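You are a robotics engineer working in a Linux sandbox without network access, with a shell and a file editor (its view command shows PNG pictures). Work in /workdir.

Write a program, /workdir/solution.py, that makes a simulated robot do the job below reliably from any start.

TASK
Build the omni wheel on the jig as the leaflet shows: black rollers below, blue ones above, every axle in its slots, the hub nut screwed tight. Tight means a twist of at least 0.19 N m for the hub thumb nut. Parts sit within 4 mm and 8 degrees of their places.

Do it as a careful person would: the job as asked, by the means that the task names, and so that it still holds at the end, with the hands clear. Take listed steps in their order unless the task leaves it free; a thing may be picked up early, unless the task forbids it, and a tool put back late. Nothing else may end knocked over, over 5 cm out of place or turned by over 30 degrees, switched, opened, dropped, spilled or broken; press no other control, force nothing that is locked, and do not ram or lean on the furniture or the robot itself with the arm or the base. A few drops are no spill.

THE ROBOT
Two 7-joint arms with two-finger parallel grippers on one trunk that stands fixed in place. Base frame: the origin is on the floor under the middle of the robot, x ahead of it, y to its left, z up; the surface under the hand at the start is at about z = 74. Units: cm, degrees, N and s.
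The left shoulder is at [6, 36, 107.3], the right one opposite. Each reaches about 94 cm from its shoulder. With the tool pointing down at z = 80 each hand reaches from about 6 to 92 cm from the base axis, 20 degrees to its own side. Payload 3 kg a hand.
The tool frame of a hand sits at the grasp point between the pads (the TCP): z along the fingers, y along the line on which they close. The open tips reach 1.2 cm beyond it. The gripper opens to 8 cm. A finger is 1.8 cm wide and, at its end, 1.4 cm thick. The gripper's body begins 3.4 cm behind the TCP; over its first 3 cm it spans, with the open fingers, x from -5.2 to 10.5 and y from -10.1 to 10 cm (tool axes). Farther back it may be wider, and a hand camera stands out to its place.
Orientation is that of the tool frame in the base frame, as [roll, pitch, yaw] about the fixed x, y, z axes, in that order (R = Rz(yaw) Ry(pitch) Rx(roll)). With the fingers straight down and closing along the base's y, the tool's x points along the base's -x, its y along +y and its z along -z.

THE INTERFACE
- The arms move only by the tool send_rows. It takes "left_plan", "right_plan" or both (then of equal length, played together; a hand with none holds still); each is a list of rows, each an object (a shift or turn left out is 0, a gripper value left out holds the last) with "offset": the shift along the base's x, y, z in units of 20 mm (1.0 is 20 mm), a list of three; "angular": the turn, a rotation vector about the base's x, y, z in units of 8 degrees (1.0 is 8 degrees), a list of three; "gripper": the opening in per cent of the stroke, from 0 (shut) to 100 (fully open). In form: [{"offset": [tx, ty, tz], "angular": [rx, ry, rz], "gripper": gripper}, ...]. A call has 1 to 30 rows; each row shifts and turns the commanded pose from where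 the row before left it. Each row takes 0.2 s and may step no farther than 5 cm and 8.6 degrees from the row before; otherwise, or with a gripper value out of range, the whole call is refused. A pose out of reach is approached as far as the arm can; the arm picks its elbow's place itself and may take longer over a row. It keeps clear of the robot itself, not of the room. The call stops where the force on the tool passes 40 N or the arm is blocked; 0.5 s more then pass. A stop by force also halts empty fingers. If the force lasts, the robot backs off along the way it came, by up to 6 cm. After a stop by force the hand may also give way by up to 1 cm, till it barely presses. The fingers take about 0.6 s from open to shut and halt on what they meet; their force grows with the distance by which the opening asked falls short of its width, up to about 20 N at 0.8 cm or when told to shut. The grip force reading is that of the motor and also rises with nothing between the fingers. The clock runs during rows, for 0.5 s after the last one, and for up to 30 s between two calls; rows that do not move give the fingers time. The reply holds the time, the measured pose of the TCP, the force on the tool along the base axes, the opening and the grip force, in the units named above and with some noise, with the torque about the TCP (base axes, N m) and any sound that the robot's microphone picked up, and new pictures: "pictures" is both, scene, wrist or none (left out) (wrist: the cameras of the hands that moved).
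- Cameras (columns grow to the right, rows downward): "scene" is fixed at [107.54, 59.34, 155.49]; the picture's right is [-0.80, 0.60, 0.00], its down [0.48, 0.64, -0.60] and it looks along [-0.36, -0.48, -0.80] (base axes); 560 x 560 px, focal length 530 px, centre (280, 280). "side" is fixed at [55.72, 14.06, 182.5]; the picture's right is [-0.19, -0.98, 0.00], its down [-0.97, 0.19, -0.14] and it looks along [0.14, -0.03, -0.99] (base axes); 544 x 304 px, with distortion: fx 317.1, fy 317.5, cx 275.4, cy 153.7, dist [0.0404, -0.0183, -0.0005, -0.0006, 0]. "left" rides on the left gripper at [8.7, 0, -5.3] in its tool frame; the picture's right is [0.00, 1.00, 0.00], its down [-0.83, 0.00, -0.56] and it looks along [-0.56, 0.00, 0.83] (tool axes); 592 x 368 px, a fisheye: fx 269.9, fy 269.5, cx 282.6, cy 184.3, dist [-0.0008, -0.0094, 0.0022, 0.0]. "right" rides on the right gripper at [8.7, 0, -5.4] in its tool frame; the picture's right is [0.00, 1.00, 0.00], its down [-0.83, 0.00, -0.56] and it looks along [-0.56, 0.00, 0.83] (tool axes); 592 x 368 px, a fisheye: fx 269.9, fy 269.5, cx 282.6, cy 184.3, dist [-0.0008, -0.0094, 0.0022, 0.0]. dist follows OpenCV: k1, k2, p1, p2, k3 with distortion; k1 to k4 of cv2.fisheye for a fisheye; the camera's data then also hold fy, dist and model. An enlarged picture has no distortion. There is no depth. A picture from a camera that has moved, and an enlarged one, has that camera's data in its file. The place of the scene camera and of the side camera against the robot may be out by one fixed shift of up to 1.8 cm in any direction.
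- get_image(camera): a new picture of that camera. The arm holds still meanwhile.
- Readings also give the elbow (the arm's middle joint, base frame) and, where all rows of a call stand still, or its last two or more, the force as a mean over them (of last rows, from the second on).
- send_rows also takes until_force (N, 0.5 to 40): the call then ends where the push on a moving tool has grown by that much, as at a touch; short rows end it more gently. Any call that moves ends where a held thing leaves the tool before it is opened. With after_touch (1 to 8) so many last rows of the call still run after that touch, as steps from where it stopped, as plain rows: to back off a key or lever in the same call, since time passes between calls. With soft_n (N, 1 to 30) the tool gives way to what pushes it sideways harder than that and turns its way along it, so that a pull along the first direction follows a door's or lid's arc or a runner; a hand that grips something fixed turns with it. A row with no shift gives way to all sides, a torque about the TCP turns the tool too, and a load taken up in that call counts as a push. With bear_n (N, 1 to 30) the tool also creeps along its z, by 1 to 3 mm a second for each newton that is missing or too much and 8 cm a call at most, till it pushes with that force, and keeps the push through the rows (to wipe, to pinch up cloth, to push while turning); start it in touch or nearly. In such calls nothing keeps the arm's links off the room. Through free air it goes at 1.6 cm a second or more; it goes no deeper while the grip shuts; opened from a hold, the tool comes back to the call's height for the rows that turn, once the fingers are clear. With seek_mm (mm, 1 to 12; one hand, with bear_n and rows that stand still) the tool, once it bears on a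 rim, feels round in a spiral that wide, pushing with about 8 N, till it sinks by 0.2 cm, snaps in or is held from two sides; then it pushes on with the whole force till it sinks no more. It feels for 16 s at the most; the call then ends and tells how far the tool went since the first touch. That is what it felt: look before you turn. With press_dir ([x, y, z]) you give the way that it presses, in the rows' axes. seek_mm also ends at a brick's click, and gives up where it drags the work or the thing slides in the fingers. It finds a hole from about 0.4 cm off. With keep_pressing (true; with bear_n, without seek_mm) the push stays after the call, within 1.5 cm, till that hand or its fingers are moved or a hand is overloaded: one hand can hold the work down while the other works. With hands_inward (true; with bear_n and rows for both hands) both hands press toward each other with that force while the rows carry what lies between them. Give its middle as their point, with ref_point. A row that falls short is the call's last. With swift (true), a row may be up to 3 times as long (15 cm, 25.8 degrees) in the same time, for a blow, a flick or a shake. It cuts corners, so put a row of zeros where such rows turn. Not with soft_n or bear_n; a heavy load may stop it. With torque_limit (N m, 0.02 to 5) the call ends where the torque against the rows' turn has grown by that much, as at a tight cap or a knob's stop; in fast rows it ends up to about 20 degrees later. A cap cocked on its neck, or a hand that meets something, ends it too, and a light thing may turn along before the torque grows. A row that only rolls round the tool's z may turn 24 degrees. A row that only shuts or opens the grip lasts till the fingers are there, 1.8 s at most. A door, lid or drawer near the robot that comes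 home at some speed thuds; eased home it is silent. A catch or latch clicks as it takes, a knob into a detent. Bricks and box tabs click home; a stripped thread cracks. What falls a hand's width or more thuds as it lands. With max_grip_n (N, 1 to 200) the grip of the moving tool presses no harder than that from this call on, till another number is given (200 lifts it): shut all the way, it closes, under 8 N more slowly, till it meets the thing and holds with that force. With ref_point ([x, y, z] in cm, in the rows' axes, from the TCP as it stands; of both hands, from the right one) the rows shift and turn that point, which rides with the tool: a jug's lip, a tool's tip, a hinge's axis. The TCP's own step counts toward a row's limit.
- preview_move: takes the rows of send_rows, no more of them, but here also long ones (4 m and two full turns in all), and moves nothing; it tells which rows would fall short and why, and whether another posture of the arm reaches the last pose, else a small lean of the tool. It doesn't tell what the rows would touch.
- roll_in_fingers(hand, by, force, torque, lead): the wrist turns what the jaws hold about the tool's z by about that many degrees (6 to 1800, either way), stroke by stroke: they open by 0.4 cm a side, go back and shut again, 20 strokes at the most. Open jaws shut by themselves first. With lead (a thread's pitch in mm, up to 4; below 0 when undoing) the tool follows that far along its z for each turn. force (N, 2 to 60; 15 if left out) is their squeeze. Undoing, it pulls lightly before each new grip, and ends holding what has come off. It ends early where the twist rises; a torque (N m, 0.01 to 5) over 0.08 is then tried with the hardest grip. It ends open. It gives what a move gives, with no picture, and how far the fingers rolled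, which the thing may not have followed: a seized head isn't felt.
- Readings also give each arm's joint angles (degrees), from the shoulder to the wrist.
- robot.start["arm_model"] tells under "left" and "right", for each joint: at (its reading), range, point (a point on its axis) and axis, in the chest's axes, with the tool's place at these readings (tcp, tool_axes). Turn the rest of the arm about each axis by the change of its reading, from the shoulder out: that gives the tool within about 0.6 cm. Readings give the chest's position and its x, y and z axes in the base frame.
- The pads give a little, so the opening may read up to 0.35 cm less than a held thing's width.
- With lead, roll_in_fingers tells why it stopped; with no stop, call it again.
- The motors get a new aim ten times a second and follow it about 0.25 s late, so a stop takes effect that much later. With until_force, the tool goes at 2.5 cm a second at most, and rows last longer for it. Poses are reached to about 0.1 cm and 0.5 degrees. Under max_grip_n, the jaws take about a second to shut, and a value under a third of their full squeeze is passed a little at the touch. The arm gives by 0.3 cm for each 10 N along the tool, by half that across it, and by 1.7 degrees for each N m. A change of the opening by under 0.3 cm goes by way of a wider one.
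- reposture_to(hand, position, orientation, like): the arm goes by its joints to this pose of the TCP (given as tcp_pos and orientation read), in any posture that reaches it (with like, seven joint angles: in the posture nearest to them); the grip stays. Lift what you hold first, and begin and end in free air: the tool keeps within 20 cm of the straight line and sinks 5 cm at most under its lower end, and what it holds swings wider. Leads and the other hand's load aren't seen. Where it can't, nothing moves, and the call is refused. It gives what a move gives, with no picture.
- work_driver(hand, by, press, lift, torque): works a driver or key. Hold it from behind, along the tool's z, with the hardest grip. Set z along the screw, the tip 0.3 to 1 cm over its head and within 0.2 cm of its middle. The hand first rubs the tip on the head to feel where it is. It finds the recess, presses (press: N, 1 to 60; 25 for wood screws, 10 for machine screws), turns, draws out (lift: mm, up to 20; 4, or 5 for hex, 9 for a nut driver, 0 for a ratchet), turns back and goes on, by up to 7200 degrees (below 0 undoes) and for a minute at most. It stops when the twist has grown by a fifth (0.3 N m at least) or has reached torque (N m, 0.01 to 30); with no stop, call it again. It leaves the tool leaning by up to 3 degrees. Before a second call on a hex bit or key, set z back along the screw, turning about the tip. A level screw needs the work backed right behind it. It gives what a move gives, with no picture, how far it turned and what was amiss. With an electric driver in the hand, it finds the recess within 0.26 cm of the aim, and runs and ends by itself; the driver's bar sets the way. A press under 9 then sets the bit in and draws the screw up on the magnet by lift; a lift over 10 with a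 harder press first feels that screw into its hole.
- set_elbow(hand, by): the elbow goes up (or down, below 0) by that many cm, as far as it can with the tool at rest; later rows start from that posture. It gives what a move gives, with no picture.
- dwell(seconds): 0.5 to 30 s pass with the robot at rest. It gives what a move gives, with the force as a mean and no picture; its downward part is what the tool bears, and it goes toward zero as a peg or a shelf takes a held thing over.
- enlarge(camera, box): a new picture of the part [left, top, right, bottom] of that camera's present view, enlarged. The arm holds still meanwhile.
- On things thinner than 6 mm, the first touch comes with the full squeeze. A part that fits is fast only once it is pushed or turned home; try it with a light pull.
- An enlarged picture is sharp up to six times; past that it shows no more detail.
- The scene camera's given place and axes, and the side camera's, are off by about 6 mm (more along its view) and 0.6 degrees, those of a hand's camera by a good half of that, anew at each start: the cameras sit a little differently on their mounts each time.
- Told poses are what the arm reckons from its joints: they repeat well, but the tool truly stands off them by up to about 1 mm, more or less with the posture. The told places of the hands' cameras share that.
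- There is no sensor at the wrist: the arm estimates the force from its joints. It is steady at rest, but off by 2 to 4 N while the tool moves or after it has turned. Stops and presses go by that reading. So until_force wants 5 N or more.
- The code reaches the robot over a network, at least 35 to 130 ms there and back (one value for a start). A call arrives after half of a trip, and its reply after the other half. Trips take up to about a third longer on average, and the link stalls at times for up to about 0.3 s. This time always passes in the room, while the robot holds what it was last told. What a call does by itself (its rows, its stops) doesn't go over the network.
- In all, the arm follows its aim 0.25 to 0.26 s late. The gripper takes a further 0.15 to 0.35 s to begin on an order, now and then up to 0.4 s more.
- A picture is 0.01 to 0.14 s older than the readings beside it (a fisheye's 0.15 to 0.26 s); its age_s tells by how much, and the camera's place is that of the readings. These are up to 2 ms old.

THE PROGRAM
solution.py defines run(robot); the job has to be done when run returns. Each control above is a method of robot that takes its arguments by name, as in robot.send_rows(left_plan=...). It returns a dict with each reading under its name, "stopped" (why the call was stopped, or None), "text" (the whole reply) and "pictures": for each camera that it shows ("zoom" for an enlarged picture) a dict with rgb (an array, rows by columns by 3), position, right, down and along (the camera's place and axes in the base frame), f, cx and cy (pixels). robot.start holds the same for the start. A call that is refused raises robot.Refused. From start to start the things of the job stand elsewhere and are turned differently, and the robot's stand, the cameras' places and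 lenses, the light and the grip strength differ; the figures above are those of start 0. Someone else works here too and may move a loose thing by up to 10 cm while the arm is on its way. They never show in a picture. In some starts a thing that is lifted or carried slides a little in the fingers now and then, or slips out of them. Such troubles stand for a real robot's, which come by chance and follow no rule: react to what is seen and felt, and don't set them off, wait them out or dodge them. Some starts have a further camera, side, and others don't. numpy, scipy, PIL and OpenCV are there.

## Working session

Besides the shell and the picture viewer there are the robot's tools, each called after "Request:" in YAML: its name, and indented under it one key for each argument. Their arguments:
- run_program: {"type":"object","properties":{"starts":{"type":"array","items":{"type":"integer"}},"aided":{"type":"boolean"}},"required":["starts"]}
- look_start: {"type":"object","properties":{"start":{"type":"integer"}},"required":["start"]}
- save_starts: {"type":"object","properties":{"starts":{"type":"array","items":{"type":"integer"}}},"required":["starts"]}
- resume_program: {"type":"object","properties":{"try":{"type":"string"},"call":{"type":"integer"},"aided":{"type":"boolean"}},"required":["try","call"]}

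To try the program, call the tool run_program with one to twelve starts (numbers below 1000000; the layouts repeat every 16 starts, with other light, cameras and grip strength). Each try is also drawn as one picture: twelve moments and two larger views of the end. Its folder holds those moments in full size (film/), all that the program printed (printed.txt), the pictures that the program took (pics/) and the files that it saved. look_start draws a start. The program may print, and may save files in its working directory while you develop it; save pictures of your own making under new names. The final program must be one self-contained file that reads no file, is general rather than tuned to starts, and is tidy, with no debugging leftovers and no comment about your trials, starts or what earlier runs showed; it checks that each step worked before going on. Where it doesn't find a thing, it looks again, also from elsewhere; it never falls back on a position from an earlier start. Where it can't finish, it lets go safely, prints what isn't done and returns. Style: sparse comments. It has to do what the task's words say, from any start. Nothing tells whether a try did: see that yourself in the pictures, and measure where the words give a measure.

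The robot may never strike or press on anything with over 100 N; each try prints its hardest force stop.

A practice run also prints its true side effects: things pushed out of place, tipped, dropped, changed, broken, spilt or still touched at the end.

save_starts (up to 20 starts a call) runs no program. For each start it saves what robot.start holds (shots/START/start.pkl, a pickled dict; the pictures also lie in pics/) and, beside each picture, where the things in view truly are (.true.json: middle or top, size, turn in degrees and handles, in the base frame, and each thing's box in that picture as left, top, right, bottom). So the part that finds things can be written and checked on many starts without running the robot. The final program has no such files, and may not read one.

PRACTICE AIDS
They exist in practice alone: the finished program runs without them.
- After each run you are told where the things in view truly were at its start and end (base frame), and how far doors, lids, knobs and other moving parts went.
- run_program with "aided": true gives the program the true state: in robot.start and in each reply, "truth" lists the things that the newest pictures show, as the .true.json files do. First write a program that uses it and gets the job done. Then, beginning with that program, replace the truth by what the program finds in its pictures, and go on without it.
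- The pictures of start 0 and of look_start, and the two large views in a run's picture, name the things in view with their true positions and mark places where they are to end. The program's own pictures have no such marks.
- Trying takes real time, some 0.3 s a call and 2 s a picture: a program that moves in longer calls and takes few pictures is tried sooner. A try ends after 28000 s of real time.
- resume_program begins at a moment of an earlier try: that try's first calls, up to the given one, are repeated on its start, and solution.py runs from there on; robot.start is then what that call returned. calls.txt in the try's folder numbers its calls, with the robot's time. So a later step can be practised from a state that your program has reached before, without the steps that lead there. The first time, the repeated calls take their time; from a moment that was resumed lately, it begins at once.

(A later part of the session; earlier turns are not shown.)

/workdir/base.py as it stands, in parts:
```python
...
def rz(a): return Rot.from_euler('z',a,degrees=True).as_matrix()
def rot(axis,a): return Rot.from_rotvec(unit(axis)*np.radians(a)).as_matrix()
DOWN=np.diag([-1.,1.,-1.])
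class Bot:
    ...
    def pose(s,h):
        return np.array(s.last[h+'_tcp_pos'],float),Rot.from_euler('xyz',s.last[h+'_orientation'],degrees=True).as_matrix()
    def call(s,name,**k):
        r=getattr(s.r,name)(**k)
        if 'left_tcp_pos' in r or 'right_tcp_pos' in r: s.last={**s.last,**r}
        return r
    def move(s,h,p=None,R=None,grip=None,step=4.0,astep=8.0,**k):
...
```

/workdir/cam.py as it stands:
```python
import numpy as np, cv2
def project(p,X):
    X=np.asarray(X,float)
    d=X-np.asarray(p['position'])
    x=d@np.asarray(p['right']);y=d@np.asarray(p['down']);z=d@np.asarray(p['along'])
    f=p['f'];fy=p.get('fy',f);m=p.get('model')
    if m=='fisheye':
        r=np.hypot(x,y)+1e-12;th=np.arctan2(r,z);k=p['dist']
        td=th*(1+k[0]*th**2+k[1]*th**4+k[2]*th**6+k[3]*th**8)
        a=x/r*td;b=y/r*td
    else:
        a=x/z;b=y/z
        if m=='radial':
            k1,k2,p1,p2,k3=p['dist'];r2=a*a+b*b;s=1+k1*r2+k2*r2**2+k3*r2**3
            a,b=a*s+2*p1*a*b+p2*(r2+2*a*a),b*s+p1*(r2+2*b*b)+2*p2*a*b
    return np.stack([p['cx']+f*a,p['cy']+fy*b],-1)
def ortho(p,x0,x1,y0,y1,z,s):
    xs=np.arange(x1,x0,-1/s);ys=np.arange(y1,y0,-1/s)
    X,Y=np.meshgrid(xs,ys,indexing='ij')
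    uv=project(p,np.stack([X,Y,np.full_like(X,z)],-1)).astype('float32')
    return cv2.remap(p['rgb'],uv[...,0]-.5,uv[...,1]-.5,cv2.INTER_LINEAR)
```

View /workdir/v/a.png

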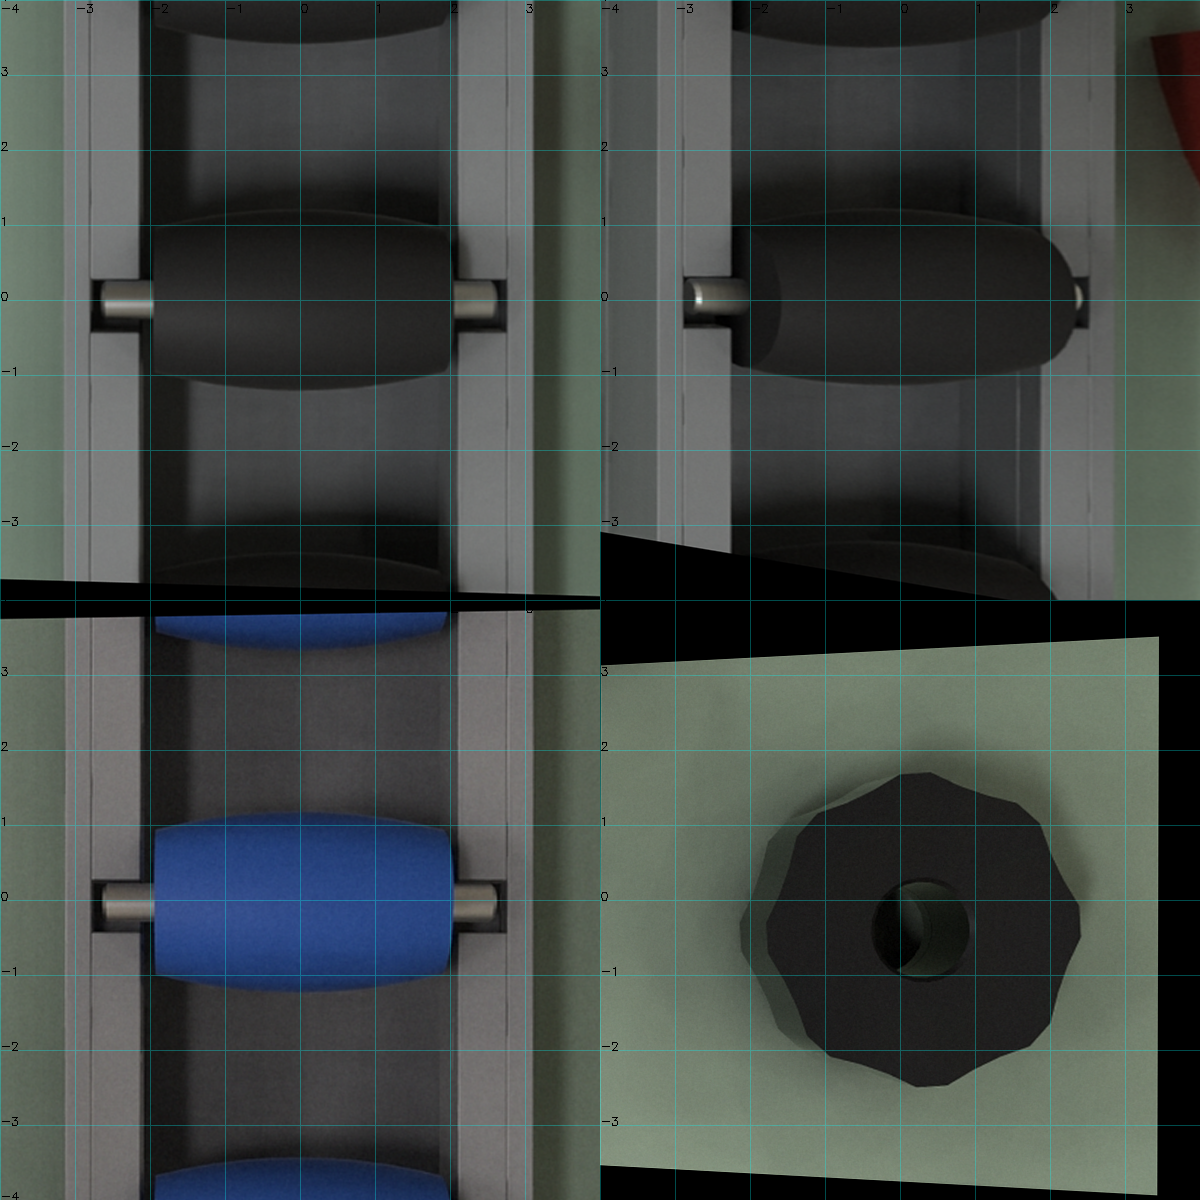

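View /workdir/v/b.png

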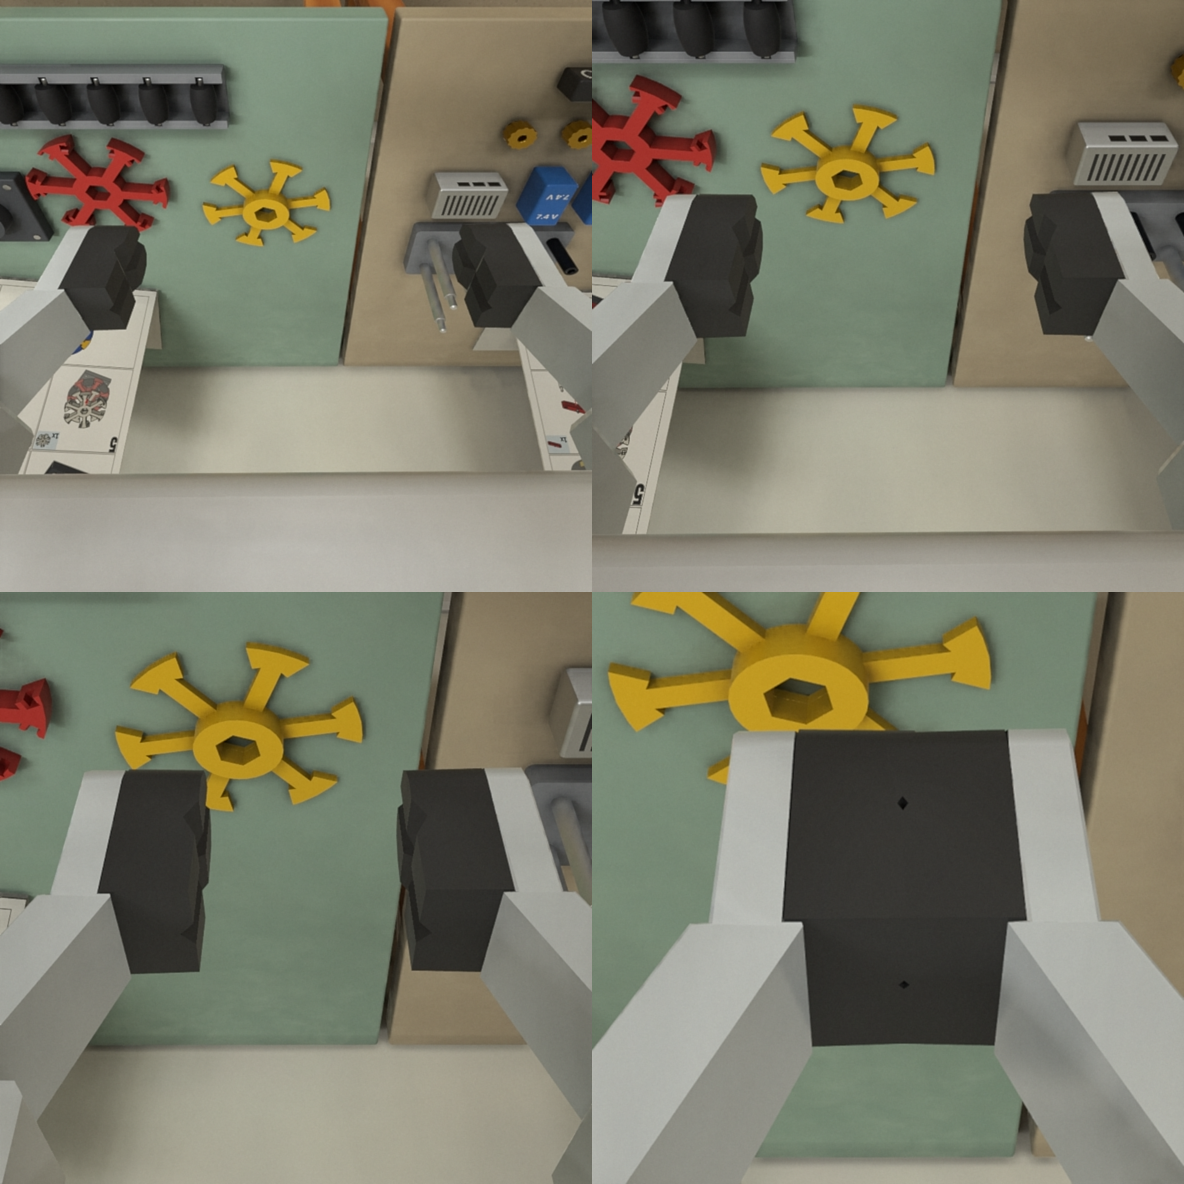

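```bash
cd /workdir; cat > ex1.py <<'E'
np.set_printoptions(precision=2,suppress=True,linewidth=170)
def err(b,h,p,R):
    p1,R1=b.pose(h); return p1-p,np.degrees(Rot.from_matrix(R1@R.T).as_rotvec())
def run(robot):
    b=Bot(robot); h='left'
    b.move('right',[45,-45,100],DOWN)
    b.move(h,[60,22,95],rz(-90)@DOWN)
    b.move(h,[62,22,92],rz(-179)@DOWN)
    for P,tilt in (([80,12,88],30),([62,22,85],35),([84,8,88],35)):
        R=rz(-18 if P[0]>70 else 0)@rot([0,1,0],-tilt)@rz(180)@DOWN
        b.move(h,P,R); print('at',P,*err(b,h,P,R),b.last[h+'_joint angles'],b.last[h+'_force'],b.last[h+'_ft_torque'])
        b.call('dwell',seconds=1); print(' dwell',*err(b,h,P,R),b.last[h+'_force'],b.last[h+'_ft_torque'])
        for i in range(3):
            b.move(h,P,R); print(' corr',*err(b,h,P,R),b.last[h+'_force'],b.last[h+'_ft_torque'])
        for d in ([0,0,0],[0,0,0],[.03,0,0],[.03,0,0],[.03,0,0],[-.03,0,0],[-.03,0,0],[0,.03,0],[0,.03,0],[0,.03,0],[0,-.1,0],[0,0,-1],[0,0,-1],[0,0,2]):
            b.call('send_rows',left_plan=[{'offset':[x/2 for x in d]}]); print(' step',d,*err(b,h,P,R),b.last[h+'_force'],b.last[h+'_ft_torque'])
        for d in (.2,.2,.2,-.2,-.2):
            b.call('send_rows',left_plan=[{'angular':[0,0,d/8]}]); print(' turn',d,*err(b,h,P,R))
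    print(b.last['text'])
    for box in ([0,0,592,368],[100,100,500,450],[80,150,490,368],[200,250,370,368],[60,0,500,368]):
        try:
            r=robot.enlarge(camera=h,box=box); z=r['pictures']['zoom']; print(box,z['f'],z['cx'],z['cy'],z['rgb'].shape,r['text'],list(r))
        except robot.Refused as e: print('ref',e)
    r=robot.preview_move(left_plan=[{'offset':[5,0,0]}]); print(r)
    r=robot.preview_move(left_plan=[{'offset':[-5,0,0]}]); print(r)
E
cat base.py cam.py ex1.py | grep -v "from cam import" > solution.py
```

```text
(no output)
```

Request:
run_program:
  starts: [5]

```text
start 5: the program ran to its end; ended at 70 s after 82 calls; force stops 0; side effects: none; picture: runs/006_start5/film.png
truly, at the start (base frame, cm): wheel hub middle [71.9, -28.1, 78.3], turned -47.0 degrees; red spoke plate middle [74.6, 18.1, 74.7], turned 174.0 degrees; white spoke plate middle [75.6, -11.3, 75.2], turned 11.0 degrees; yellow cover plate middle [78.2, 36.6, 74.7], turned 100.0 degrees; black roller middle [62.0, 31.5, 75.6], turned -90.0 degrees; black roller middle [62.0, 26.9, 75.6], turned -90.0 degrees; black roller middle [62.0, 22.3, 75.6], turned -90.0 degrees; black roller middle [62.0, 17.7, 75.6], turned -90.0 degrees; black roller middle [62.0, 13.1, 75.6], turned -90.0 degrees; black roller middle [62.0, 8.5, 75.6], turned -90.0 degrees; blue roller middle [62.0, -0.5, 75.6], turned -90.0 degrees; blue roller middle [62.0, -5.1, 75.6], turned -90.0 degrees; blue roller middle [62.0, -9.7, 75.6], turned -90.0 degrees; blue roller middle [62.0, -14.3, 75.6], turned -90.0 degrees; blue roller middle [62.0, -18.9, 75.6], turned -90.0 degrees; blue roller middle [62.0, -23.5, 75.6], turned -90.0 degrees
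truly, at the end (base frame, cm): wheel hub middle [71.9, -28.1, 78.3], turned -47.0 degrees; red spoke plate middle [74.6, 18.1, 74.7], turned 174.0 degrees; white spoke plate middle [75.6, -11.3, 75.2], turned 11.0 degrees; yellow cover plate middle [78.2, 36.6, 74.7], turned 100.0 degrees; black roller middle [62.0, 31.5, 75.6], turned -90.0 degrees; black roller middle [62.0, 26.9, 75.6], turned -90.0 degrees; black roller middle [62.0, 22.3, 75.6], turned -90.0 degrees; black roller middle [62.0, 17.7, 75.6], turned -90.0 degrees; black roller middle [62.0, 13.1, 75.6], turned -90.0 degrees; black roller middle [62.0, 8.5, 75.6], turned -90.0 degrees; blue roller middle [62.0, -0.5, 75.6], turned -90.0 degrees; blue roller middle [62.0, -5.1, 75.6], turned -90.0 degrees; blue roller middle [62.0, -9.7, 75.6], turned -90.0 degrees; blue roller middle [62.0, -14.3, 75.6], turned -90.0 degrees; blue roller middle [62.0, -18.9, 75.6], turned -90.0 degrees; blue roller middle [62.0, -23.5, 75.6], turned -90.0 degrees
[ 0.  -0.   0.3] [1.2, -7.3, 1.6] [0.77, -0.08, 0.44]
 step [0, 0, -1] [ 0.06 -0.01 -1.04] [ 0.  -0.   0.3] [2.8, -6.4, 1.0] [0.62, 0.11, 0.34]
 step [0, 0, -1] [ 0.09 -0.02 -2.01] [ 0.  -0.   0.3] [0.9, -7.0, 0.1] [0.59, -0.15, 0.37]
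 step [0, 0, 2] [ 0.05 -0.04 -0.04] [ 0.  -0.   0.3] [2.5, -7.6, -0.7] [0.68, -0.1, 0.42]
 turn 0.2 [ 0.06 -0.04 -0.04] [ 0.  -0.   0.3]
 turn 0.2 [ 0.07  0.   -0.05] [ 0.  -0.   0.8]
 turn 0.2 [ 0.06 -0.04 -0.04] [ 0.  -0.   0.8]
 turn -0.2 [ 0.06 -0.04 -0.04] [ 0.  -0.   0.8]
 turn -0.2 [ 0.06 -0.04 -0.04] [ 0.  -0.   0.8]
time_s: 69.3
left_tcp_pos: [84.06, 7.96, 87.96]
left_orientation: [-180.0, -35.0, -17.2]
left_force: [2.8, -7.4, -1.9]
left_ft_torque: [0.73, -0.08, 0.48]
left_grip_width: 8.0
left_grip_force: 0.0
left_joint angles: [13.6, 53.0, 6.6, 79.5, -20.3, 13.3, -162.9]
left_elbow: [35.1, 27.99, 119.79]
right_tcp_pos: [45.0, -44.96, 99.99]
right_orientation: [-180.0, -0.1, 179.9]
right_force: [-1.0, 0.8, 0.5]
right_ft_torque: [-0.12, -0.04, 0.03]
right_grip_width: 8.0
right_grip_force: 0.1
right_joint angles: [-3.7, -20.3, -9.4, 151.2, -4.3, 48.9, -9.6]
right_elbow: [2.59, -37.1, 139.82]
left joints allow a turn about the tool's z of: [60.0, -330.0]
chest position: [0.01, 0.0, 107.3]
chest axes: [[1.0, 0.0, 0.0], [0.0, 1.0, 0.0], [0.0, 0.0, 1.0]]
[0, 0, 592, 368] 138.0 295.8 295.8 (592, 592, 3) 0.51 times; it has an f, cx and cy of its own ['stopped', 'text', '0.51 times; it has an f, cx and cy of its own', 'pictures']
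ref 450 is not a number from 0 to 368
[80, 150, 490, 368] 239.0 289.7 181.2 (592, 592, 3) 0.89 times; it has an f, cx and cy of its own ['stopped', 'text', '0.89 times; it has an f, cx and cy of its own', 'pictures']
[200, 250, 370, 368] 752.6 286.7 -118.8 (592, 592, 3) 2.79 times; it has an f, cx and cy of its own ['stopped', 'text', '2.79 times; it has an f, cx and cy of its own', 'pictures']
[60, 0, 500, 368] 208.9 302.7 296.6 (592, 592, 3) 0.77 times; it has an f, cx and cy of its own ['stopped', 'text', '0.77 times; it has an f, cx and cy of its own', 'pictures']
{'stopped': None, 'text': 'left hand would fall short: row 1 (row 1: the arm is stretched; short by 1.9 cm and 0.0 degrees; no clear posture reaches the last pose from here)', 'left hand would fall short': 'row 1 (row 1: the arm is stretched; short by 1.9 cm and 0.0 degrees; no clear posture reaches the last pose from here)', 'pictures': {}}
{'stopped': None, 'text': 'every row is in reach', 'every row is in reach': '', 'pictures': {}}
```

```bash
cd /workdir; cat $(ls -d runs/* | tail -1)/printed.txt | cut -c1-400
```

```text
at [80, 12, 88] [-0.07  0.08 -0.01] [-0.19  0.27  0.15] [8.6, 44.4, 9.5, 93.3, -18.7, 13.4, -167.1] [2.6, -6.9, 0.5] [0.65, 0.0, 0.26]
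 dwell [-0.04 -0.01 -0.03] [-0.25  0.08  0.15] [2.1, -5.6, 0.7] [0.56, -0.04, 0.2]
 corr [-0.03  0.   -0.01] [ 0.26  0.23 -0.4 ] [1.4, -6.7, -1.3] [0.69, -0.12, 0.24]
 corr [0.03 0.02 0.05] [-0.12 -0.38  0.1 ] [2.1, -6.4, 0.6] [0.69, 0.07, 0.25]
 corr [0.04 0.05 0.04] [-0.25  0.08  0.15] [1.7, -6.5, -1.0] [0.61, -0.16, 0.3]
 step [0, 0, 0] [ 0.02  0.03 -0.06] [-0.25  0.08  0.15] [0.9, -7.3, -1.7] [0.69, -0.28, 0.44]
 step [0, 0, 0] [ 0.02  0.03 -0.06] [-0.25  0.08  0.15] [1.0, -7.2, -1.5] [0.7, -0.24, 0.26]
 step [0.03, 0, 0] [ 0.02  0.03 -0.05] [-0.25  0.08  0.15] [1.0, -6.6, -0.9] [0.64, -0.23, 0.24]
 step [0.03, 0, 0] [ 0.02  0.02 -0.06] [-0.25  0.08  0.15] [1.1, -6.4, -1.4] [0.61, -0.24, 0.23]
 step [0.03, 0, 0] [ 0.08  0.06 -0.06] [-0.25  0.08  0.15] [3.5, -5.1, 0.3] [0.53, -0.02, 0.17]
 step [-0.03, 0, 0] [ 0.07  0.03 -0.02] [-0.25  0.08  0.15] [4.0, -5.8, 1.6] [0.68, 0.11, 0.22]
 step [-0.03, 0, 0] [ 0.07  0.03 -0.03] [-0.25  0.08  0.15] [3.4, -5.0, 1.7] [0.62, 0.05, 0.15]
 step [0, 0.03, 0] [ 0.07  0.03 -0.03] [-0.25  0.08  0.15] [3.7, -5.5, 1.3] [0.65, 0.07, 0.14]
 step [0, 0.03, 0] [ 0.07  0.03 -0.03] [-0.25  0.08  0.15] [3.9, -5.2, 1.4] [0.63, 0.08, 0.07]
 step [0, 0.03, 0] [ 0.05  0.12 -0.03] [-0.25  0.08  0.15] [2.1, -8.0, 0.5] [0.73, 0.0, 0.32]
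 step [0, -0.1, 0] [ 0.09  0.04 -0.03] [-0.25  0.08  0.15] [1.6, -8.0, 0.7] [0.86, 0.02, 0.35]
 step [0, 0, -1] [-0.01 -0.04 -0.94] [-0.28 -0.02  0.05] [3.7, -8.3, -0.1] [0.85, 0.01, 0.33]
 step [0, 0, -1] [ 0.01 -0.02 -1.98] [-0.25  0.08  0.05] [1.3, -7.6, 2.3] [0.77, -0.05, 0.34]
 step [0, 0, 2] [-0.03  0.   -0.04] [-0.22  0.17  0.15] [3.1, -6.4, -0.3] [0.6, 0.04, 0.25]
 turn 0.2 [-0.01 -0.03 -0.01] [-0.25  0.08  0.15]
 turn 0.2 [ 0.02  0.08 -0.05] [0.06 0.19 0.5 ]
 turn 0.2 [ 0.01  0.02 -0.07] [0.06 0.19 0.5 ]
 turn -0.2 [ 0.01  0.02 -0.07] [0.06 0.19 0.5 ]
 turn -0.2 [ 0.01  0.02 -0.06] [0.06 0.19 0.5 ]
at [62, 22, 85] [-0.01 -0.02  0.1 ] [-0.16 -0.1  -0.21] [47.4, 29.8, -34.2, 139.2, -13.1, -18.6, -144.6] [3.7, -6.9, 0.7] [0.67, 0.02, 0.41]
 dwell [0.02 0.01 0.08] [-0.08  0.   -0.26] [2.9, -6.6, 1.1] [0.64, -0.07, 0.44]
 corr [ 0.02  0.02 -0.03] [-0.08  0.   -0.26] [3.5, -7.0, -0.7] [0.71, -0.1, 0.43]
 corr [ 0.07 -0.08 -0.01] [-0.08 -0.1   0.24] [1.7, -7.1, 3.1] [0.69, 0.06, 0.32]
 corr [-0.08 -0.05 -0.01] [-0.08 -0.1   0.24] [2.6, -9.0, 1.9] [0.83, 0.01, 0.5]
 step [0, 0, 0] [-0.07 -0.06 -0.02] [-0.08 -0.    0.24] [2.6, -8.0, 1.9] [0.77, -0.01, 0.5]
 step [0, 0, 0] [-0.07 -0.06 -0.02] [-0.08 -0.    0.24] [2.6, -8.5, 1.8] [0.78, -0.02, 0.48]
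 step [0.03, 0, 0] [-0.07 -0.05 -0.02] [-0.08 -0.    0.24] [2.6, -8.4, 1.3] [0.82, -0.04, 0.51]
 step [0.03, 0, 0] [ 0.03  0.   -0.01] [-0.08 -0.    0.24] [2.9, -8.1, 2.0] [0.8, 0.07, 0.49]
 step [0.03, 0, 0] [ 0.03  0.01 -0.01] [-0.08 -0.    0.24] [1.8, -8.7, 1.0] [0.89, -0.13, 0.48]
 step [-0.03, 0, 0] [ 0.03  0.   -0.01] [-0.08 -0.1   0.24] [1.9, -8.7, 0.8] [0.89, -0.15, 0.43]
 step [-0.03, 0, 0] [-0.07 -0.02  0.  ] [-0.08 -0.    0.24] [1.2, -7.3, 0.5] [0.74, -0.14, 0.47]
 step [0, 0.03, 0] [-0.06 -0.02  0.01] [-0.08 -0.    0.24] [2.5, -6.9, 0.5] [0.69, -0.06, 0.4]
 step [0, 0.03, 0] [-0.1   0.07  0.  ] [-0.08 -0.    0.24] [3.9, -7.3, 0.3] [0.66, 0.16, 0.34]
 step [0, 0.03, 0] [0.   0.09 0.  ] [-0.08 -0.    0.24] [3.2, -7.7, 0.7] [0.7, 0.03, 0.52]
 step [0, -0.1, 0] [-0.05  0.    0.01] [-0.08 -0.1   0.24] [3.0, -7.7, 0.1] [0.62, -0.04, 0.42]
 step [0, 0, -1] [-0.08 -0.03 -0.97] [-0.08 -0.1   0.34] [1.0, -7.8, 2.2] [0.82, -0.15, 0.46]
 step [0, 0, -1] [-0.1  -0.03 -2.03] [-0.08 -0.    0.24] [2.8, -7.4, 2.4] [0.73, 0.1, 0.42]
 step [0, 0, 2] [ 0.   -0.04  0.03] [-0.08 -0.1   0.24] [2.5, -7.3, -0.4] [0.84, -0.12, 0.37]
 turn 0.2 [-0.02 -0.05 -0.01] [-0.08 -0.    0.24]
 turn 0.2 [-0.02 -0.05 -0.01] [-0.08 -0.    0.24]
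 turn 0.2 [ 0.   -0.01 -0.02] [0.25 0.1  0.57]
 turn -0.2 [ 0.   -0.02 -0.01] [0.25 0.1  0.57]
 turn -0.2 [ 0.    0.03 -0.04] [ 0.25 -0.    0.07]
at [84, 8, 88] [-0.09  0.   -0.03] [0.11 0.07 0.36] [13.5, 52.7, 6.7, 80.1, -19.6, 13.2, -164.0] [2.5, -7.0, -0.4] [0.72, -0.13, 0.31]
 dwell [-0.1  -0.02 -0.02] [ 0.  -0.   0.3] [1.8, -6.8, 0.8] [0.73, -0.03, 0.32]
 corr [0.   0.01 0.08] [-0.  -0.  -0.2] [1.7, -9.0, 1.2] [0.94, -0.05, 0.37]
 corr [-0.01  0.02 -0.01] [-0.  -0.  -0.2] [1.3, -9.9, 0.0] [0.99, -0.19, 0.52]
 corr [ 0.04 -0.03 -0.02] [ 0.  -0.   0.3] [2.2, -7.4, 0.7] [0.72, -0.1, 0.35]
 step [0, 0, 0] [ 0.05 -0.03 -0.02] [ 0.  -0.   0.3] [3.1, -7.4, 1.2] [0.71, 0.06, 0.26]
 step [0, 0, 0] [ 0.04 -0.03 -0.02] [ 0.  -0.   0.3] [3.3, -7.7, 0.8] [0.7, 0.02, 0.26]
 step [0.03, 0, 0] [ 0.05 -0.03 -0.01] [ 0.  -0.   0.3] [2.8, -8.0, 0.8] [0.72, 0.01, 0.32]
 step [0.03, 0, 0] [ 0.04 -0.03 -0.02] [ 0.  -0.   0.3] [2.7, -7.7, 1.1] [0.78, 0.06, 0.3]
 step [0.03, 0, 0] [ 0.14  0.   -0.02] [ 0.  -0.   0.3] [2.9, -6.8, 1.0] [0.68, 0.04, 0.18]
 step [-0.03, 0, 0] [ 0.14  0.   -0.01] [ 0.  -0.   0.3] [3.2, -7.3, -0.3] [0.69, -0.01, 0.24]
 step [-0.03, 0, 0] [ 0.06  0.   -0.01] [ 0.  -0.   0.3] [4.2, -6.0, 1.1] [0.58, 0.2, 0.25]
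 step [0, 0.03, 0] [ 0.05  0.   -0.01] [ 0.  -0.   0.3] [4.0, -5.6, 0.3] [0.53, 0.11, 0.21]
 step [0, 0.03, 0] [ 0.05  0.   -0.01] [ 0.  -0.   0.3] [4.0, -6.0, -0.4] [0.57, 0.08, 0.2]
 step [0, 0.03, 0] [ 0.01  0.08 -0.02] [ 0.  -0.   0.3] [2.0, -6.2, 0.8] [0.58, -0.04, 0.3]
 step [0, -0.1, 0] [ 0.08 -0.03  0.01] [ 0.  -0.   0.3] [1.2, -7.3, 1.6] [0.77, -0.08, 0.44]
 step [0, 0, -1] [ 0.06 -0.01 -1.04] [ 0.  -0.   0.3] [2.8, -6.4, 1.0] [0.62, 0.11, 0.34]
 step [0, 0, -1] [ 0.09 -0.02 -2.01] [ 0.  -0.   0.3] [0.9, -7.0, 0.1] [0.59, -0.15, 0.37]
 step [0, 0, 2] [ 0.05 -0.04 -0.04] [ 0.  -0.   0.3] [2.5, -7.6, -0.7] [0.68, -0.1, 0.42]
 turn 0.2 [ 0.06 -0.04 -0.04] [ 0.  -0.   0.3]
 turn 0.2 [ 0.07  0.   -0.05] [ 0.  -0.   0.8]
 turn 0.2 [ 0.06 -0.04 -0.04] [ 0.  -0.   0.8]
 turn -0.2 [ 0.06 -0.04 -0.04] [ 0.  -0.   0.8]
 turn -0.2 [ 0.06 -0.04 -0.04] [ 0.  -0.   0.8]
time_s: 69.3
left_tcp_pos: [84.06, 7.96, 87.96]
left_orientation: [-180.0, -35.0, -17.2]
left_force: [2.8, -7.4, -1.9]
left_ft_torque: [0.73, -0.08, 0.48]
left_grip_width: 8.0
left_grip_force: 0.0
left_joint angles: [13.6, 53.0, 6.6, 79.5, -20.3, 13.3, -162.9]
left_elbow: [35.1, 27.99, 119.79]
right_tcp_pos: [45.0, -44.96, 99.99]
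right_orientation: [-180.0, -0.1, 179.9]
right_force: [-1.0, 0.8, 0.5]
right_ft_torque: [-0.12, -0.04, 0.03]
right_grip_width: 8.0
right_grip_force: 0.1
right_joint angles: [-3.7, -20.3, -9.4, 151.2, -4.3, 48.9, -9.6]
right_elbow: [2.59, -37.1, 139.82]
left joints allow a turn about the tool's z of: [60.0, -330.0]
chest position: [0.01, 0.0, 107.3]
chest axes: [[1.0, 0.0, 0.0], [0.0, 1.0, 0.0], [0.0, 0.0, 1.0]]
[0, 0, 592, 368] 138.0 295.8 295.8 (592, 592, 3) 0.51 times; it has an f, cx and cy of its own ['stopped', 'text', '0.51 times; it has an f, cx and cy of its own', 'pictures']
ref 450 is not a number from 0 to 368
[80, 150, 490, 368] 239.0 289.7 181.2 (592, 592, 3) 0.89 times; it has an f, cx and cy of its own ['stopped', 'text', '0.89 times; it has an f, cx and cy of its own', 'pictures']
[200, 250, 370, 368] 752.6 286.7 -118.8 (592, 592, 3) 2.79 times; it has an f, cx and cy of its own ['stopped', 'text', '2.79 times; it has an f, cx and cy of its own', 'pictures']
[60, 0, 500, 368] 208.9 302.7 296.6 (592, 592, 3) 0.77 times; it has an f, cx and cy of its own ['stopped', 'text', '0.77 times; it has an f, cx and cy of its own', 'pictures']
{'stopped': None, 'text': 'left hand would fall short: row 1 (row 1: the arm is stretched; short by 1.9 cm and 0.0 degrees; no clear posture reaches the last pose from here)', 'left hand would fall short': 'row 1 (row 1: the arm is stretched; short by 1.9 cm and 0.0 degrees; no clear posture reaches the last pose from here)', 'pictures': {}}
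{'stopped': None, 'text': 'every row is in reach', 'every row is in reach': '', 'pictures': {}}
```

```bash
cd /workdir; cat > ex1.py <<'E'
import time
def run(robot):
    b=Bot(robot); h='left'
    t=time.time(); robot.dwell(seconds=10); print('dwell10',time.time()-t)
    t=time.time(); b.move(h,[55,22,100],rz(-90)@DOWN); print('move',time.time()-t,b.last['time_s'])
    t=time.time(); b.move(h,[55,22,99]); print('small',time.time()-t,b.last['time_s'])
    t=time.time(); robot.enlarge(camera=h,box=[100,50,400,350]); print('zoom',time.time()-t)
    t=time.time(); robot.enlarge(camera=h,box=[200,150,300,250]); print('zoom',time.time()-t)
    t=time.time(); robot.get_image(camera=h); print('img',time.time()-t)
    t=time.time(); robot.preview_move(left_plan=[{'offset':[-5,0,0]}]); print('prev',time.time()-t)
    t=time.time(); a=np.random.rand(1000,1000); a@a; np.sin(a); print('cpu',time.time()-t)
E
cat base.py cam.py ex1.py | grep -v "from cam import" > solution.py
```

```text
(no output)
```

Request:
run_program:
  starts: [0,1,2,3,4,5]
  aided: true

```text
start 0: the program ran to its end; ended at 15 s after 7 calls; force stops 0; side effects: none; picture: runs/007_start0/film.png
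truly, at the start (base frame, cm): wheel hub middle [77.6, 1.6, 78.3], turned 95.0 degrees; red spoke plate middle [85.3, 21.8, 74.7], turned 163.0 degrees; white spoke plate middle [85.6, -11.9, 75.2], turned -94.0 degrees; yellow cover plate middle [79.0, 40.6, 74.7], turned -91.0 degrees; black roller middle [62.0, 36.5, 75.6], turned -90.0 degrees; black roller middle [62.0, 31.9, 75.6], turned -90.0 degrees; black roller middle [62.0, 27.3, 75.6], turned -90.0 degrees; black roller middle [62.0, 22.7, 75.6], turned -90.0 degrees; black roller middle [62.0, 18.1, 75.6], turned -90.0 degrees; black roller middle [62.0, 13.5, 75.6], turned -90.0 degrees; blue roller middle [62.0, 4.5, 75.6], turned -90.0 degrees; blue roller middle [62.0, -0.1, 75.6], turned -90.0 degrees; blue roller middle [62.0, -4.7, 75.6], turned -90.0 degrees; blue roller middle [62.0, -9.3, 75.6], turned -90.0 degrees; blue roller middle [62.0, -13.9, 75.6], turned -90.0 degrees; blue roller middle [62.0, -18.5, 75.6], turned -90.0 degrees
truly, at the end (base frame, cm): wheel hub middle [77.6, 1.6, 78.3], turned 95.0 degrees; red spoke plate middle [85.3, 21.8, 74.7], turned 163.0 degrees; white spoke plate middle [85.6, -11.9, 75.2], turned -94.0 degrees; yellow cover plate middle [79.0, 40.6, 74.7], turned -91.0 degrees; black roller middle [62.0, 36.5, 75.6], turned -90.0 degrees; black roller middle [62.0, 31.9, 75.6], turned -90.0 degrees; black roller middle [62.0, 27.3, 75.6], turned -90.0 degrees; black roller middle [62.0, 22.7, 75.6], turned -90.0 degrees; black roller middle [62.0, 18.1, 75.6], turned -90.0 degrees; black roller middle [62.0, 13.5, 75.6], turned -90.0 degrees; blue roller middle [62.0, 4.5, 75.6], turned -90.0 degrees; blue roller middle [62.0, -0.1, 75.6], turned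 -90.0 degrees; blue roller middle [62.0, -4.7, 75.6], turned -90.0 degrees; blue roller middle [62.0, -9.3, 75.6], turned -90.0 degrees; blue roller middle [62.0, -13.9, 75.6], turned -90.0 degrees; blue roller middle [62.0, -18.5, 75.6], turned -90.0 degrees
dwell10 7.1904215812683105
move 3.2975106239318848 13.5
small 0.8325810432434082 14.3
zoom 2.8726091384887695
zoom 1.9926214218139648
img 2.134735584259033
prev 0.2089240550994873
cpu 0.041921138763427734

start 1: the program ran to its end; ended at 15 s after 7 calls; force stops 0; side effects: none; picture: runs/007_start1/film.png
truly, at the start (base frame, cm): wheel hub middle [83.5, -23.2, 78.3], turned 8.0 degrees; red spoke plate middle [77.4, 23.1, 74.7], turned 53.0 degrees; white spoke plate middle [80.8, -6.5, 75.2], turned -122.0 degrees; yellow cover plate middle [74.0, 42.5, 74.7], turned -90.0 degrees; black roller middle [62.0, 36.6, 75.6], turned -90.0 degrees; black roller middle [62.0, 32.0, 75.6], turned -90.0 degrees; black roller middle [62.0, 27.4, 75.6], turned -90.0 degrees; black roller middle [62.0, 22.8, 75.6], turned -90.0 degrees; black roller middle [62.0, 18.2, 75.6], turned -90.0 degrees; black roller middle [62.0, 13.6, 75.6], turned -90.0 degrees; blue roller middle [62.0, 4.6, 75.6], turned -90.0 degrees; blue roller middle [62.0, 0.0, 75.6], turned -90.0 degrees; blue roller middle [62.0, -4.6, 75.6], turned -90.0 degrees; blue roller middle [62.0, -9.2, 75.6], turned -90.0 degrees; blue roller middle [62.0, -13.8, 75.6], turned -90.0 degrees; blue roller middle [62.0, -18.4, 75.6], turned -90.0 degrees
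truly, at the end (base frame, cm): wheel hub middle [83.5, -23.2, 78.3], turned 8.0 degrees; red spoke plate middle [77.4, 23.1, 74.7], turned 53.0 degrees; white spoke plate middle [80.8, -6.5, 75.2], turned -122.0 degrees; yellow cover plate middle [74.0, 42.5, 74.7], turned -90.0 degrees; black roller middle [62.0, 36.6, 75.6], turned -90.0 degrees; black roller middle [62.0, 32.0, 75.6], turned -90.0 degrees; black roller middle [62.0, 27.4, 75.6], turned -90.0 degrees; black roller middle [62.0, 22.8, 75.6], turned -90.0 degrees; black roller middle [62.0, 18.2, 75.6], turned -90.0 degrees; black roller middle [62.0, 13.6, 75.6], turned -90.0 degrees; blue roller middle [62.0, 4.6, 75.6], turned -90.0 degrees; blue roller middle [62.0, 0.0, 75.6], turned -90.0 degrees; blue roller middle [62.0, -4.6, 75.6], turned -90.0 degrees; blue roller middle [62.0, -9.2, 75.6], turned -90.0 degrees; blue roller middle [62.0, -13.8, 75.6], turned -90.0 degrees; blue roller middle [62.0, -18.4, 75.6], turned -90.0 degrees
dwell10 6.676748037338257
move 2.87823486328125 13.5
small 0.6635656356811523 14.3
zoom 1.6129298210144043
zoom 0.9196476936340332
img 1.748089075088501
prev 0.15249085426330566
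cpu 0.05094408988952637

start 2: the program ran to its end; ended at 15 s after 7 calls; force stops 0; side effects: none; picture: runs/007_start2/film.png
truly, at the start (base frame, cm): wheel hub middle [85.5, -30.7, 78.3], turned -113.0 degrees; red spoke plate middle [82.6, 24.3, 74.7], turned 91.0 degrees; white spoke plate middle [84.9, -8.4, 75.2], turned -8.0 degrees; yellow cover plate middle [85.6, 43.2, 74.7], turned -94.0 degrees; black roller middle [67.0, 36.6, 75.6], turned -90.0 degrees; black roller middle [67.0, 32.0, 75.6], turned -90.0 degrees; black roller middle [67.0, 27.4, 75.6], turned -90.0 degrees; black roller middle [67.0, 22.8, 75.6], turned -90.0 degrees; black roller middle [67.0, 18.2, 75.6], turned -90.0 degrees; black roller middle [67.0, 13.6, 75.6], turned -90.0 degrees; blue roller middle [67.0, 4.6, 75.6], turned -90.0 degrees; blue roller middle [67.0, 0.0, 75.6], turned -90.0 degrees; blue roller middle [67.0, -4.6, 75.6], turned -90.0 degrees; blue roller middle [67.0, -9.2, 75.6], turned -90.0 degrees; blue roller middle [67.0, -13.8, 75.6], turned -90.0 degrees; blue roller middle [67.0, -18.4, 75.6], turned -90.0 degrees
truly, at the end (base frame, cm): wheel hub middle [85.5, -30.7, 78.3], turned -113.0 degrees; red spoke plate middle [82.6, 24.3, 74.7], turned 91.0 degrees; white spoke plate middle [84.9, -8.4, 75.2], turned -8.0 degrees; yellow cover plate middle [85.6, 43.2, 74.7], turned -94.0 degrees; black roller middle [67.0, 36.6, 75.6], turned -90.0 degrees; black roller middle [67.0, 32.0, 75.6], turned -90.0 degrees; black roller middle [67.0, 27.4, 75.6], turned -90.0 degrees; black roller middle [67.0, 22.8, 75.6], turned -90.0 degrees; black roller middle [67.0, 18.2, 75.6], turned -90.0 degrees; black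 roller middle [67.0, 13.6, 75.6], turned -90.0 degrees; blue roller middle [67.0, 4.6, 75.6], turned -90.0 degrees; blue roller middle [67.0, 0.0, 75.6], turned -90.0 degrees; blue roller middle [67.0, -4.6, 75.6], turned -90.0 degrees; blue roller middle [67.0, -9.2, 75.6], turned -90.0 degrees; blue roller middle [67.0, -13.8, 75.6], turned -90.0 degrees; blue roller middle [67.0, -18.4, 75.6], turned -90.0 degrees
dwell10 6.848335027694702
move 3.334987163543701 13.7
small 0.8514194488525391 14.5
zoom 2.957401752471924
zoom 2.366292715072632
img 2.289964199066162
prev 0.319690465927124
cpu 0.0446317195892334

start 3: the program ran to its end; ended at 15 s after 7 calls; force stops 0; side effects: none; picture: runs/007_start3/film.png
truly, at the start (base frame, cm): wheel hub middle [94.0, -42.3, 78.3], turned 25.0 degrees; red spoke plate middle [78.8, 8.1, 74.7], turned -34.0 degrees; white spoke plate middle [80.1, -23.5, 75.2], turned 54.0 degrees; yellow cover plate middle [75.6, 27.4, 74.7], turned -90.0 degrees; black roller middle [62.0, 21.5, 75.6], turned -90.0 degrees; black roller middle [62.0, 16.9, 75.6], turned -90.0 degrees; black roller middle [62.0, 12.3, 75.6], turned -90.0 degrees; black roller middle [62.0, 7.7, 75.6], turned -90.0 degrees; black roller middle [62.0, 3.1, 75.6], turned -90.0 degrees; black roller middle [62.0, -1.5, 75.6], turned -90.0 degrees; blue roller middle [62.0, -10.5, 75.6], turned -90.0 degrees; blue roller middle [62.0, -15.1, 75.6], turned -90.0 degrees; blue roller middle [62.0, -19.7, 75.6], turned -90.0 degrees; blue roller middle [62.0, -24.3, 75.6], turned -90.0 degrees; blue roller middle [62.0, -28.9, 75.6], turned -90.0 degrees; blue roller middle [62.0, -33.5, 75.6], turned -90.0 degrees
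truly, at the end (base frame, cm): wheel hub middle [94.0, -42.3, 78.3], turned 25.0 degrees; red spoke plate middle [78.8, 8.1, 74.7], turned -34.0 degrees; white spoke plate middle [80.1, -23.5, 75.2], turned 54.0 degrees; yellow cover plate middle [75.6, 27.4, 74.7], turned -90.0 degrees; black roller middle [62.0, 21.5, 75.6], turned -90.0 degrees; black roller middle [62.0, 16.9, 75.6], turned -90.0 degrees; black roller middle [62.0, 12.3, 75.6], turned -90.0 degrees; black roller middle [62.0, 7.7, 75.6], turned -90.0 degrees; black roller middle [62.0, 3.1, 75.6], turned -90.0 degrees; black roller middle [62.0, -1.5, 75.6], turned -90.0 degrees; blue roller middle [62.0, -10.5, 75.6], turned -90.0 degrees; blue roller middle [62.0, -15.1, 75.6], turned -90.0 degrees; blue roller middle [62.0, -19.7, 75.6], turned -90.0 degrees; blue roller middle [62.0, -24.3, 75.6], turned -90.0 degrees; blue roller middle [62.0, -28.9, 75.6], turned -90.0 degrees; blue roller middle [62.0, -33.5, 75.6], turned -90.0 degrees
dwell10 6.968509197235107
move 3.501126289367676 13.5
small 0.7040846347808838 14.3
zoom 3.7317955493927
zoom 1.9099094867706299
img 2.5552427768707275
prev 0.21566200256347656
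cpu 0.07045578956604004

start 4: the program ran to its end; ended at 15 s after 7 calls; force stops 0; side effects: none; picture: runs/007_start4/film.png
truly, at the start (base frame, cm): wheel hub middle [83.7, -26.5, 78.3], turned 151.0 degrees; red spoke plate middle [83.4, 19.0, 74.7], turned 158.0 degrees; white spoke plate middle [82.3, -9.7, 75.2], turned 38.0 degrees; yellow cover plate middle [79.6, 38.9, 74.7], turned 168.0 degrees; black roller middle [62.0, 31.5, 75.6], turned -90.0 degrees; black roller middle [62.0, 26.9, 75.6], turned -90.0 degrees; black roller middle [62.0, 22.3, 75.6], turned -90.0 degrees; black roller middle [62.0, 17.7, 75.6], turned -90.0 degrees; black roller middle [62.0, 13.1, 75.6], turned -90.0 degrees; black roller middle [62.0, 8.5, 75.6], turned -90.0 degrees; blue roller middle [62.0, -0.5, 75.6], turned -90.0 degrees; blue roller middle [62.0, -5.1, 75.6], turned -90.0 degrees; blue roller middle [62.0, -9.7, 75.6], turned -90.0 degrees; blue roller middle [62.0, -14.3, 75.6], turned -90.0 degrees; blue roller middle [62.0, -18.9, 75.6], turned -90.0 degrees; blue roller middle [62.0, -23.5, 75.6], turned -90.0 degrees
truly, at the end (base frame, cm): wheel hub middle [83.7, -26.5, 78.3], turned 151.0 degrees; red spoke plate middle [83.4, 19.0, 74.7], turned 158.0 degrees; white spoke plate middle [82.3, -9.7, 75.2], turned 38.0 degrees; yellow cover plate middle [79.6, 38.9, 74.7], turned 168.0 degrees; black roller middle [62.0, 31.5, 75.6], turned -90.0 degrees; black roller middle [62.0, 26.9, 75.6], turned -90.0 degrees; black roller middle [62.0, 22.3, 75.6], turned -90.0 degrees; black roller middle [62.0, 17.7, 75.6], turned -90.0 degrees; black roller middle [62.0, 13.1, 75.6], turned -90.0 degrees;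 black roller middle [62.0, 8.5, 75.6], turned -90.0 degrees; blue roller middle [62.0, -0.5, 75.6], turned -90.0 degrees; blue roller middle [62.0, -5.1, 75.6], turned -90.0 degrees; blue roller middle [62.0, -9.7, 75.6], turned -90.0 degrees; blue roller middle [62.0, -14.3, 75.6], turned -90.0 degrees; blue roller middle [62.0, -18.9, 75.6], turned -90.0 degrees; blue roller middle [62.0, -23.5, 75.6], turned -90.0 degrees
dwell10 7.576673984527588
move 3.1036837100982666 13.6
small 0.713463544845581 14.3
zoom 1.5883848667144775
zoom 0.9154808521270752
img 1.620006799697876
prev 0.15970420837402344
cpu 0.07127809524536133

start 5: the program ran to its end; ended at 15 s after 7 calls; force stops 0; side effects: none; picture: runs/007_start5/film.png
truly, at the start (base frame, cm): wheel hub middle [71.9, -28.1, 78.3], turned -47.0 degrees; red spoke plate middle [74.6, 18.1, 74.7], turned 174.0 degrees; white spoke plate middle [75.6, -11.3, 75.2], turned 11.0 degrees; yellow cover plate middle [78.2, 36.6, 74.7], turned 100.0 degrees; black roller middle [62.0, 31.5, 75.6], turned -90.0 degrees; black roller middle [62.0, 26.9, 75.6], turned -90.0 degrees; black roller middle [62.0, 22.3, 75.6], turned -90.0 degrees; black roller middle [62.0, 17.7, 75.6], turned -90.0 degrees; black roller middle [62.0, 13.1, 75.6], turned -90.0 degrees; black roller middle [62.0, 8.5, 75.6], turned -90.0 degrees; blue roller middle [62.0, -0.5, 75.6], turned -90.0 degrees; blue roller middle [62.0, -5.1, 75.6], turned -90.0 degrees; blue roller middle [62.0, -9.7, 75.6], turned -90.0 degrees; blue roller middle [62.0, -14.3, 75.6], turned -90.0 degrees; blue roller middle [62.0, -18.9, 75.6], turned -90.0 degrees; blue roller middle [62.0, -23.5, 75.6], turned -90.0 degrees
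truly, at the end (base frame, cm): wheel hub middle [71.9, -28.1, 78.3], turned -47.0 degrees; red spoke plate middle [74.6, 18.1, 74.7], turned 174.0 degrees; white spoke plate middle [75.6, -11.3, 75.2], turned 11.0 degrees; yellow cover plate middle [78.2, 36.6, 74.7], turned 100.0 degrees; black roller middle [62.0, 31.5, 75.6], turned -90.0 degrees; black roller middle [62.0, 26.9, 75.6], turned -90.0 degrees; black roller middle [62.0, 22.3, 75.6], turned -90.0 degrees; black roller middle [62.0, 17.7, 75.6], turned -90.0 degrees; black roller middle [62.0, 13.1, 75.6], turned -90.0 degrees; black roller middle [62.0, 8.5, 75.6], turned -90.0 degrees; blue roller middle [62.0, -0.5, 75.6], turned -90.0 degrees; blue roller middle [62.0, -5.1, 75.6], turned -90.0 degrees; blue roller middle [62.0, -9.7, 75.6], turned -90.0 degrees; blue roller middle [62.0, -14.3, 75.6], turned -90.0 degrees; blue roller middle [62.0, -18.9, 75.6], turned -90.0 degrees; blue roller middle [62.0, -23.5, 75.6], turned -90.0 degrees
dwell10 7.334071636199951
move 3.1610381603240967 13.5
small 0.7553403377532959 14.3
zoom 2.5956883430480957
zoom 1.9295566082000732
img 1.97165846824646
prev 0.17512965202331543
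cpu 0.06572651863098145
```

```bash
cd /workdir; for d in $(ls -d runs/* | tail -6); do ls -l --time-style=full-iso $d/printed.txt; cat $d/printed.txt | tr '\n' ' '; echo; done
```

```text
-rw-r--r-- 1 agent agent 205 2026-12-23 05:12:40.125963276 +0000 runs/007_start0/printed.txt
dwell10 7.1904215812683105 move 3.2975106239318848 13.5 small 0.8325810432434082 14.3 zoom 2.8726091384887695 zoom 1.9926214218139648 img 2.134735584259033 prev 0.2089240550994873 cpu 0.041921138763427734 
-rw-r--r-- 1 agent agent 202 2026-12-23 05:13:06.857962076 +0000 runs/007_start1/printed.txt
dwell10 6.676748037338257 move 2.87823486328125 13.5 small 0.6635656356811523 14.3 zoom 1.6129298210144043 zoom 0.9196476936340332 img 1.748089075088501 prev 0.15249085426330566 cpu 0.05094408988952637 
-rw-r--r-- 1 agent agent 198 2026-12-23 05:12:40.269963270 +0000 runs/007_start2/printed.txt
dwell10 6.848335027694702 move 3.334987163543701 13.7 small 0.8514194488525391 14.5 zoom 2.957401752471924 zoom 2.366292715072632 img 2.289964199066162 prev 0.319690465927124 cpu 0.0446317195892334 
-rw-r--r-- 1 agent agent 201 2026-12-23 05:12:40.185963274 +0000 runs/007_start3/printed.txt
dwell10 6.968509197235107 move 3.501126289367676 13.5 small 0.7040846347808838 14.3 zoom 3.7317955493927 zoom 1.9099094867706299 img 2.5552427768707275 prev 0.21566200256347656 cpu 0.07045578956604004 
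-rw-r--r-- 1 agent agent 203 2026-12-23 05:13:07.065962066 +0000 runs/007_start4/printed.txt
dwell10 7.576673984527588 move 3.1036837100982666 13.6 small 0.713463544845581 14.3 zoom 1.5883848667144775 zoom 0.9154808521270752 img 1.620006799697876 prev 0.15970420837402344 cpu 0.07127809524536133 
-rw-r--r-- 1 agent agent 203 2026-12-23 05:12:39.281963314 +0000 runs/007_start5/printed.txt
dwell10 7.334071636199951 move 3.1610381603240967 13.5 small 0.7553403377532959 14.3 zoom 2.5956883430480957 zoom 1.9295566082000732 img 1.97165846824646 prev 0.17512965202331543 cpu 0.06572651863098145 
```

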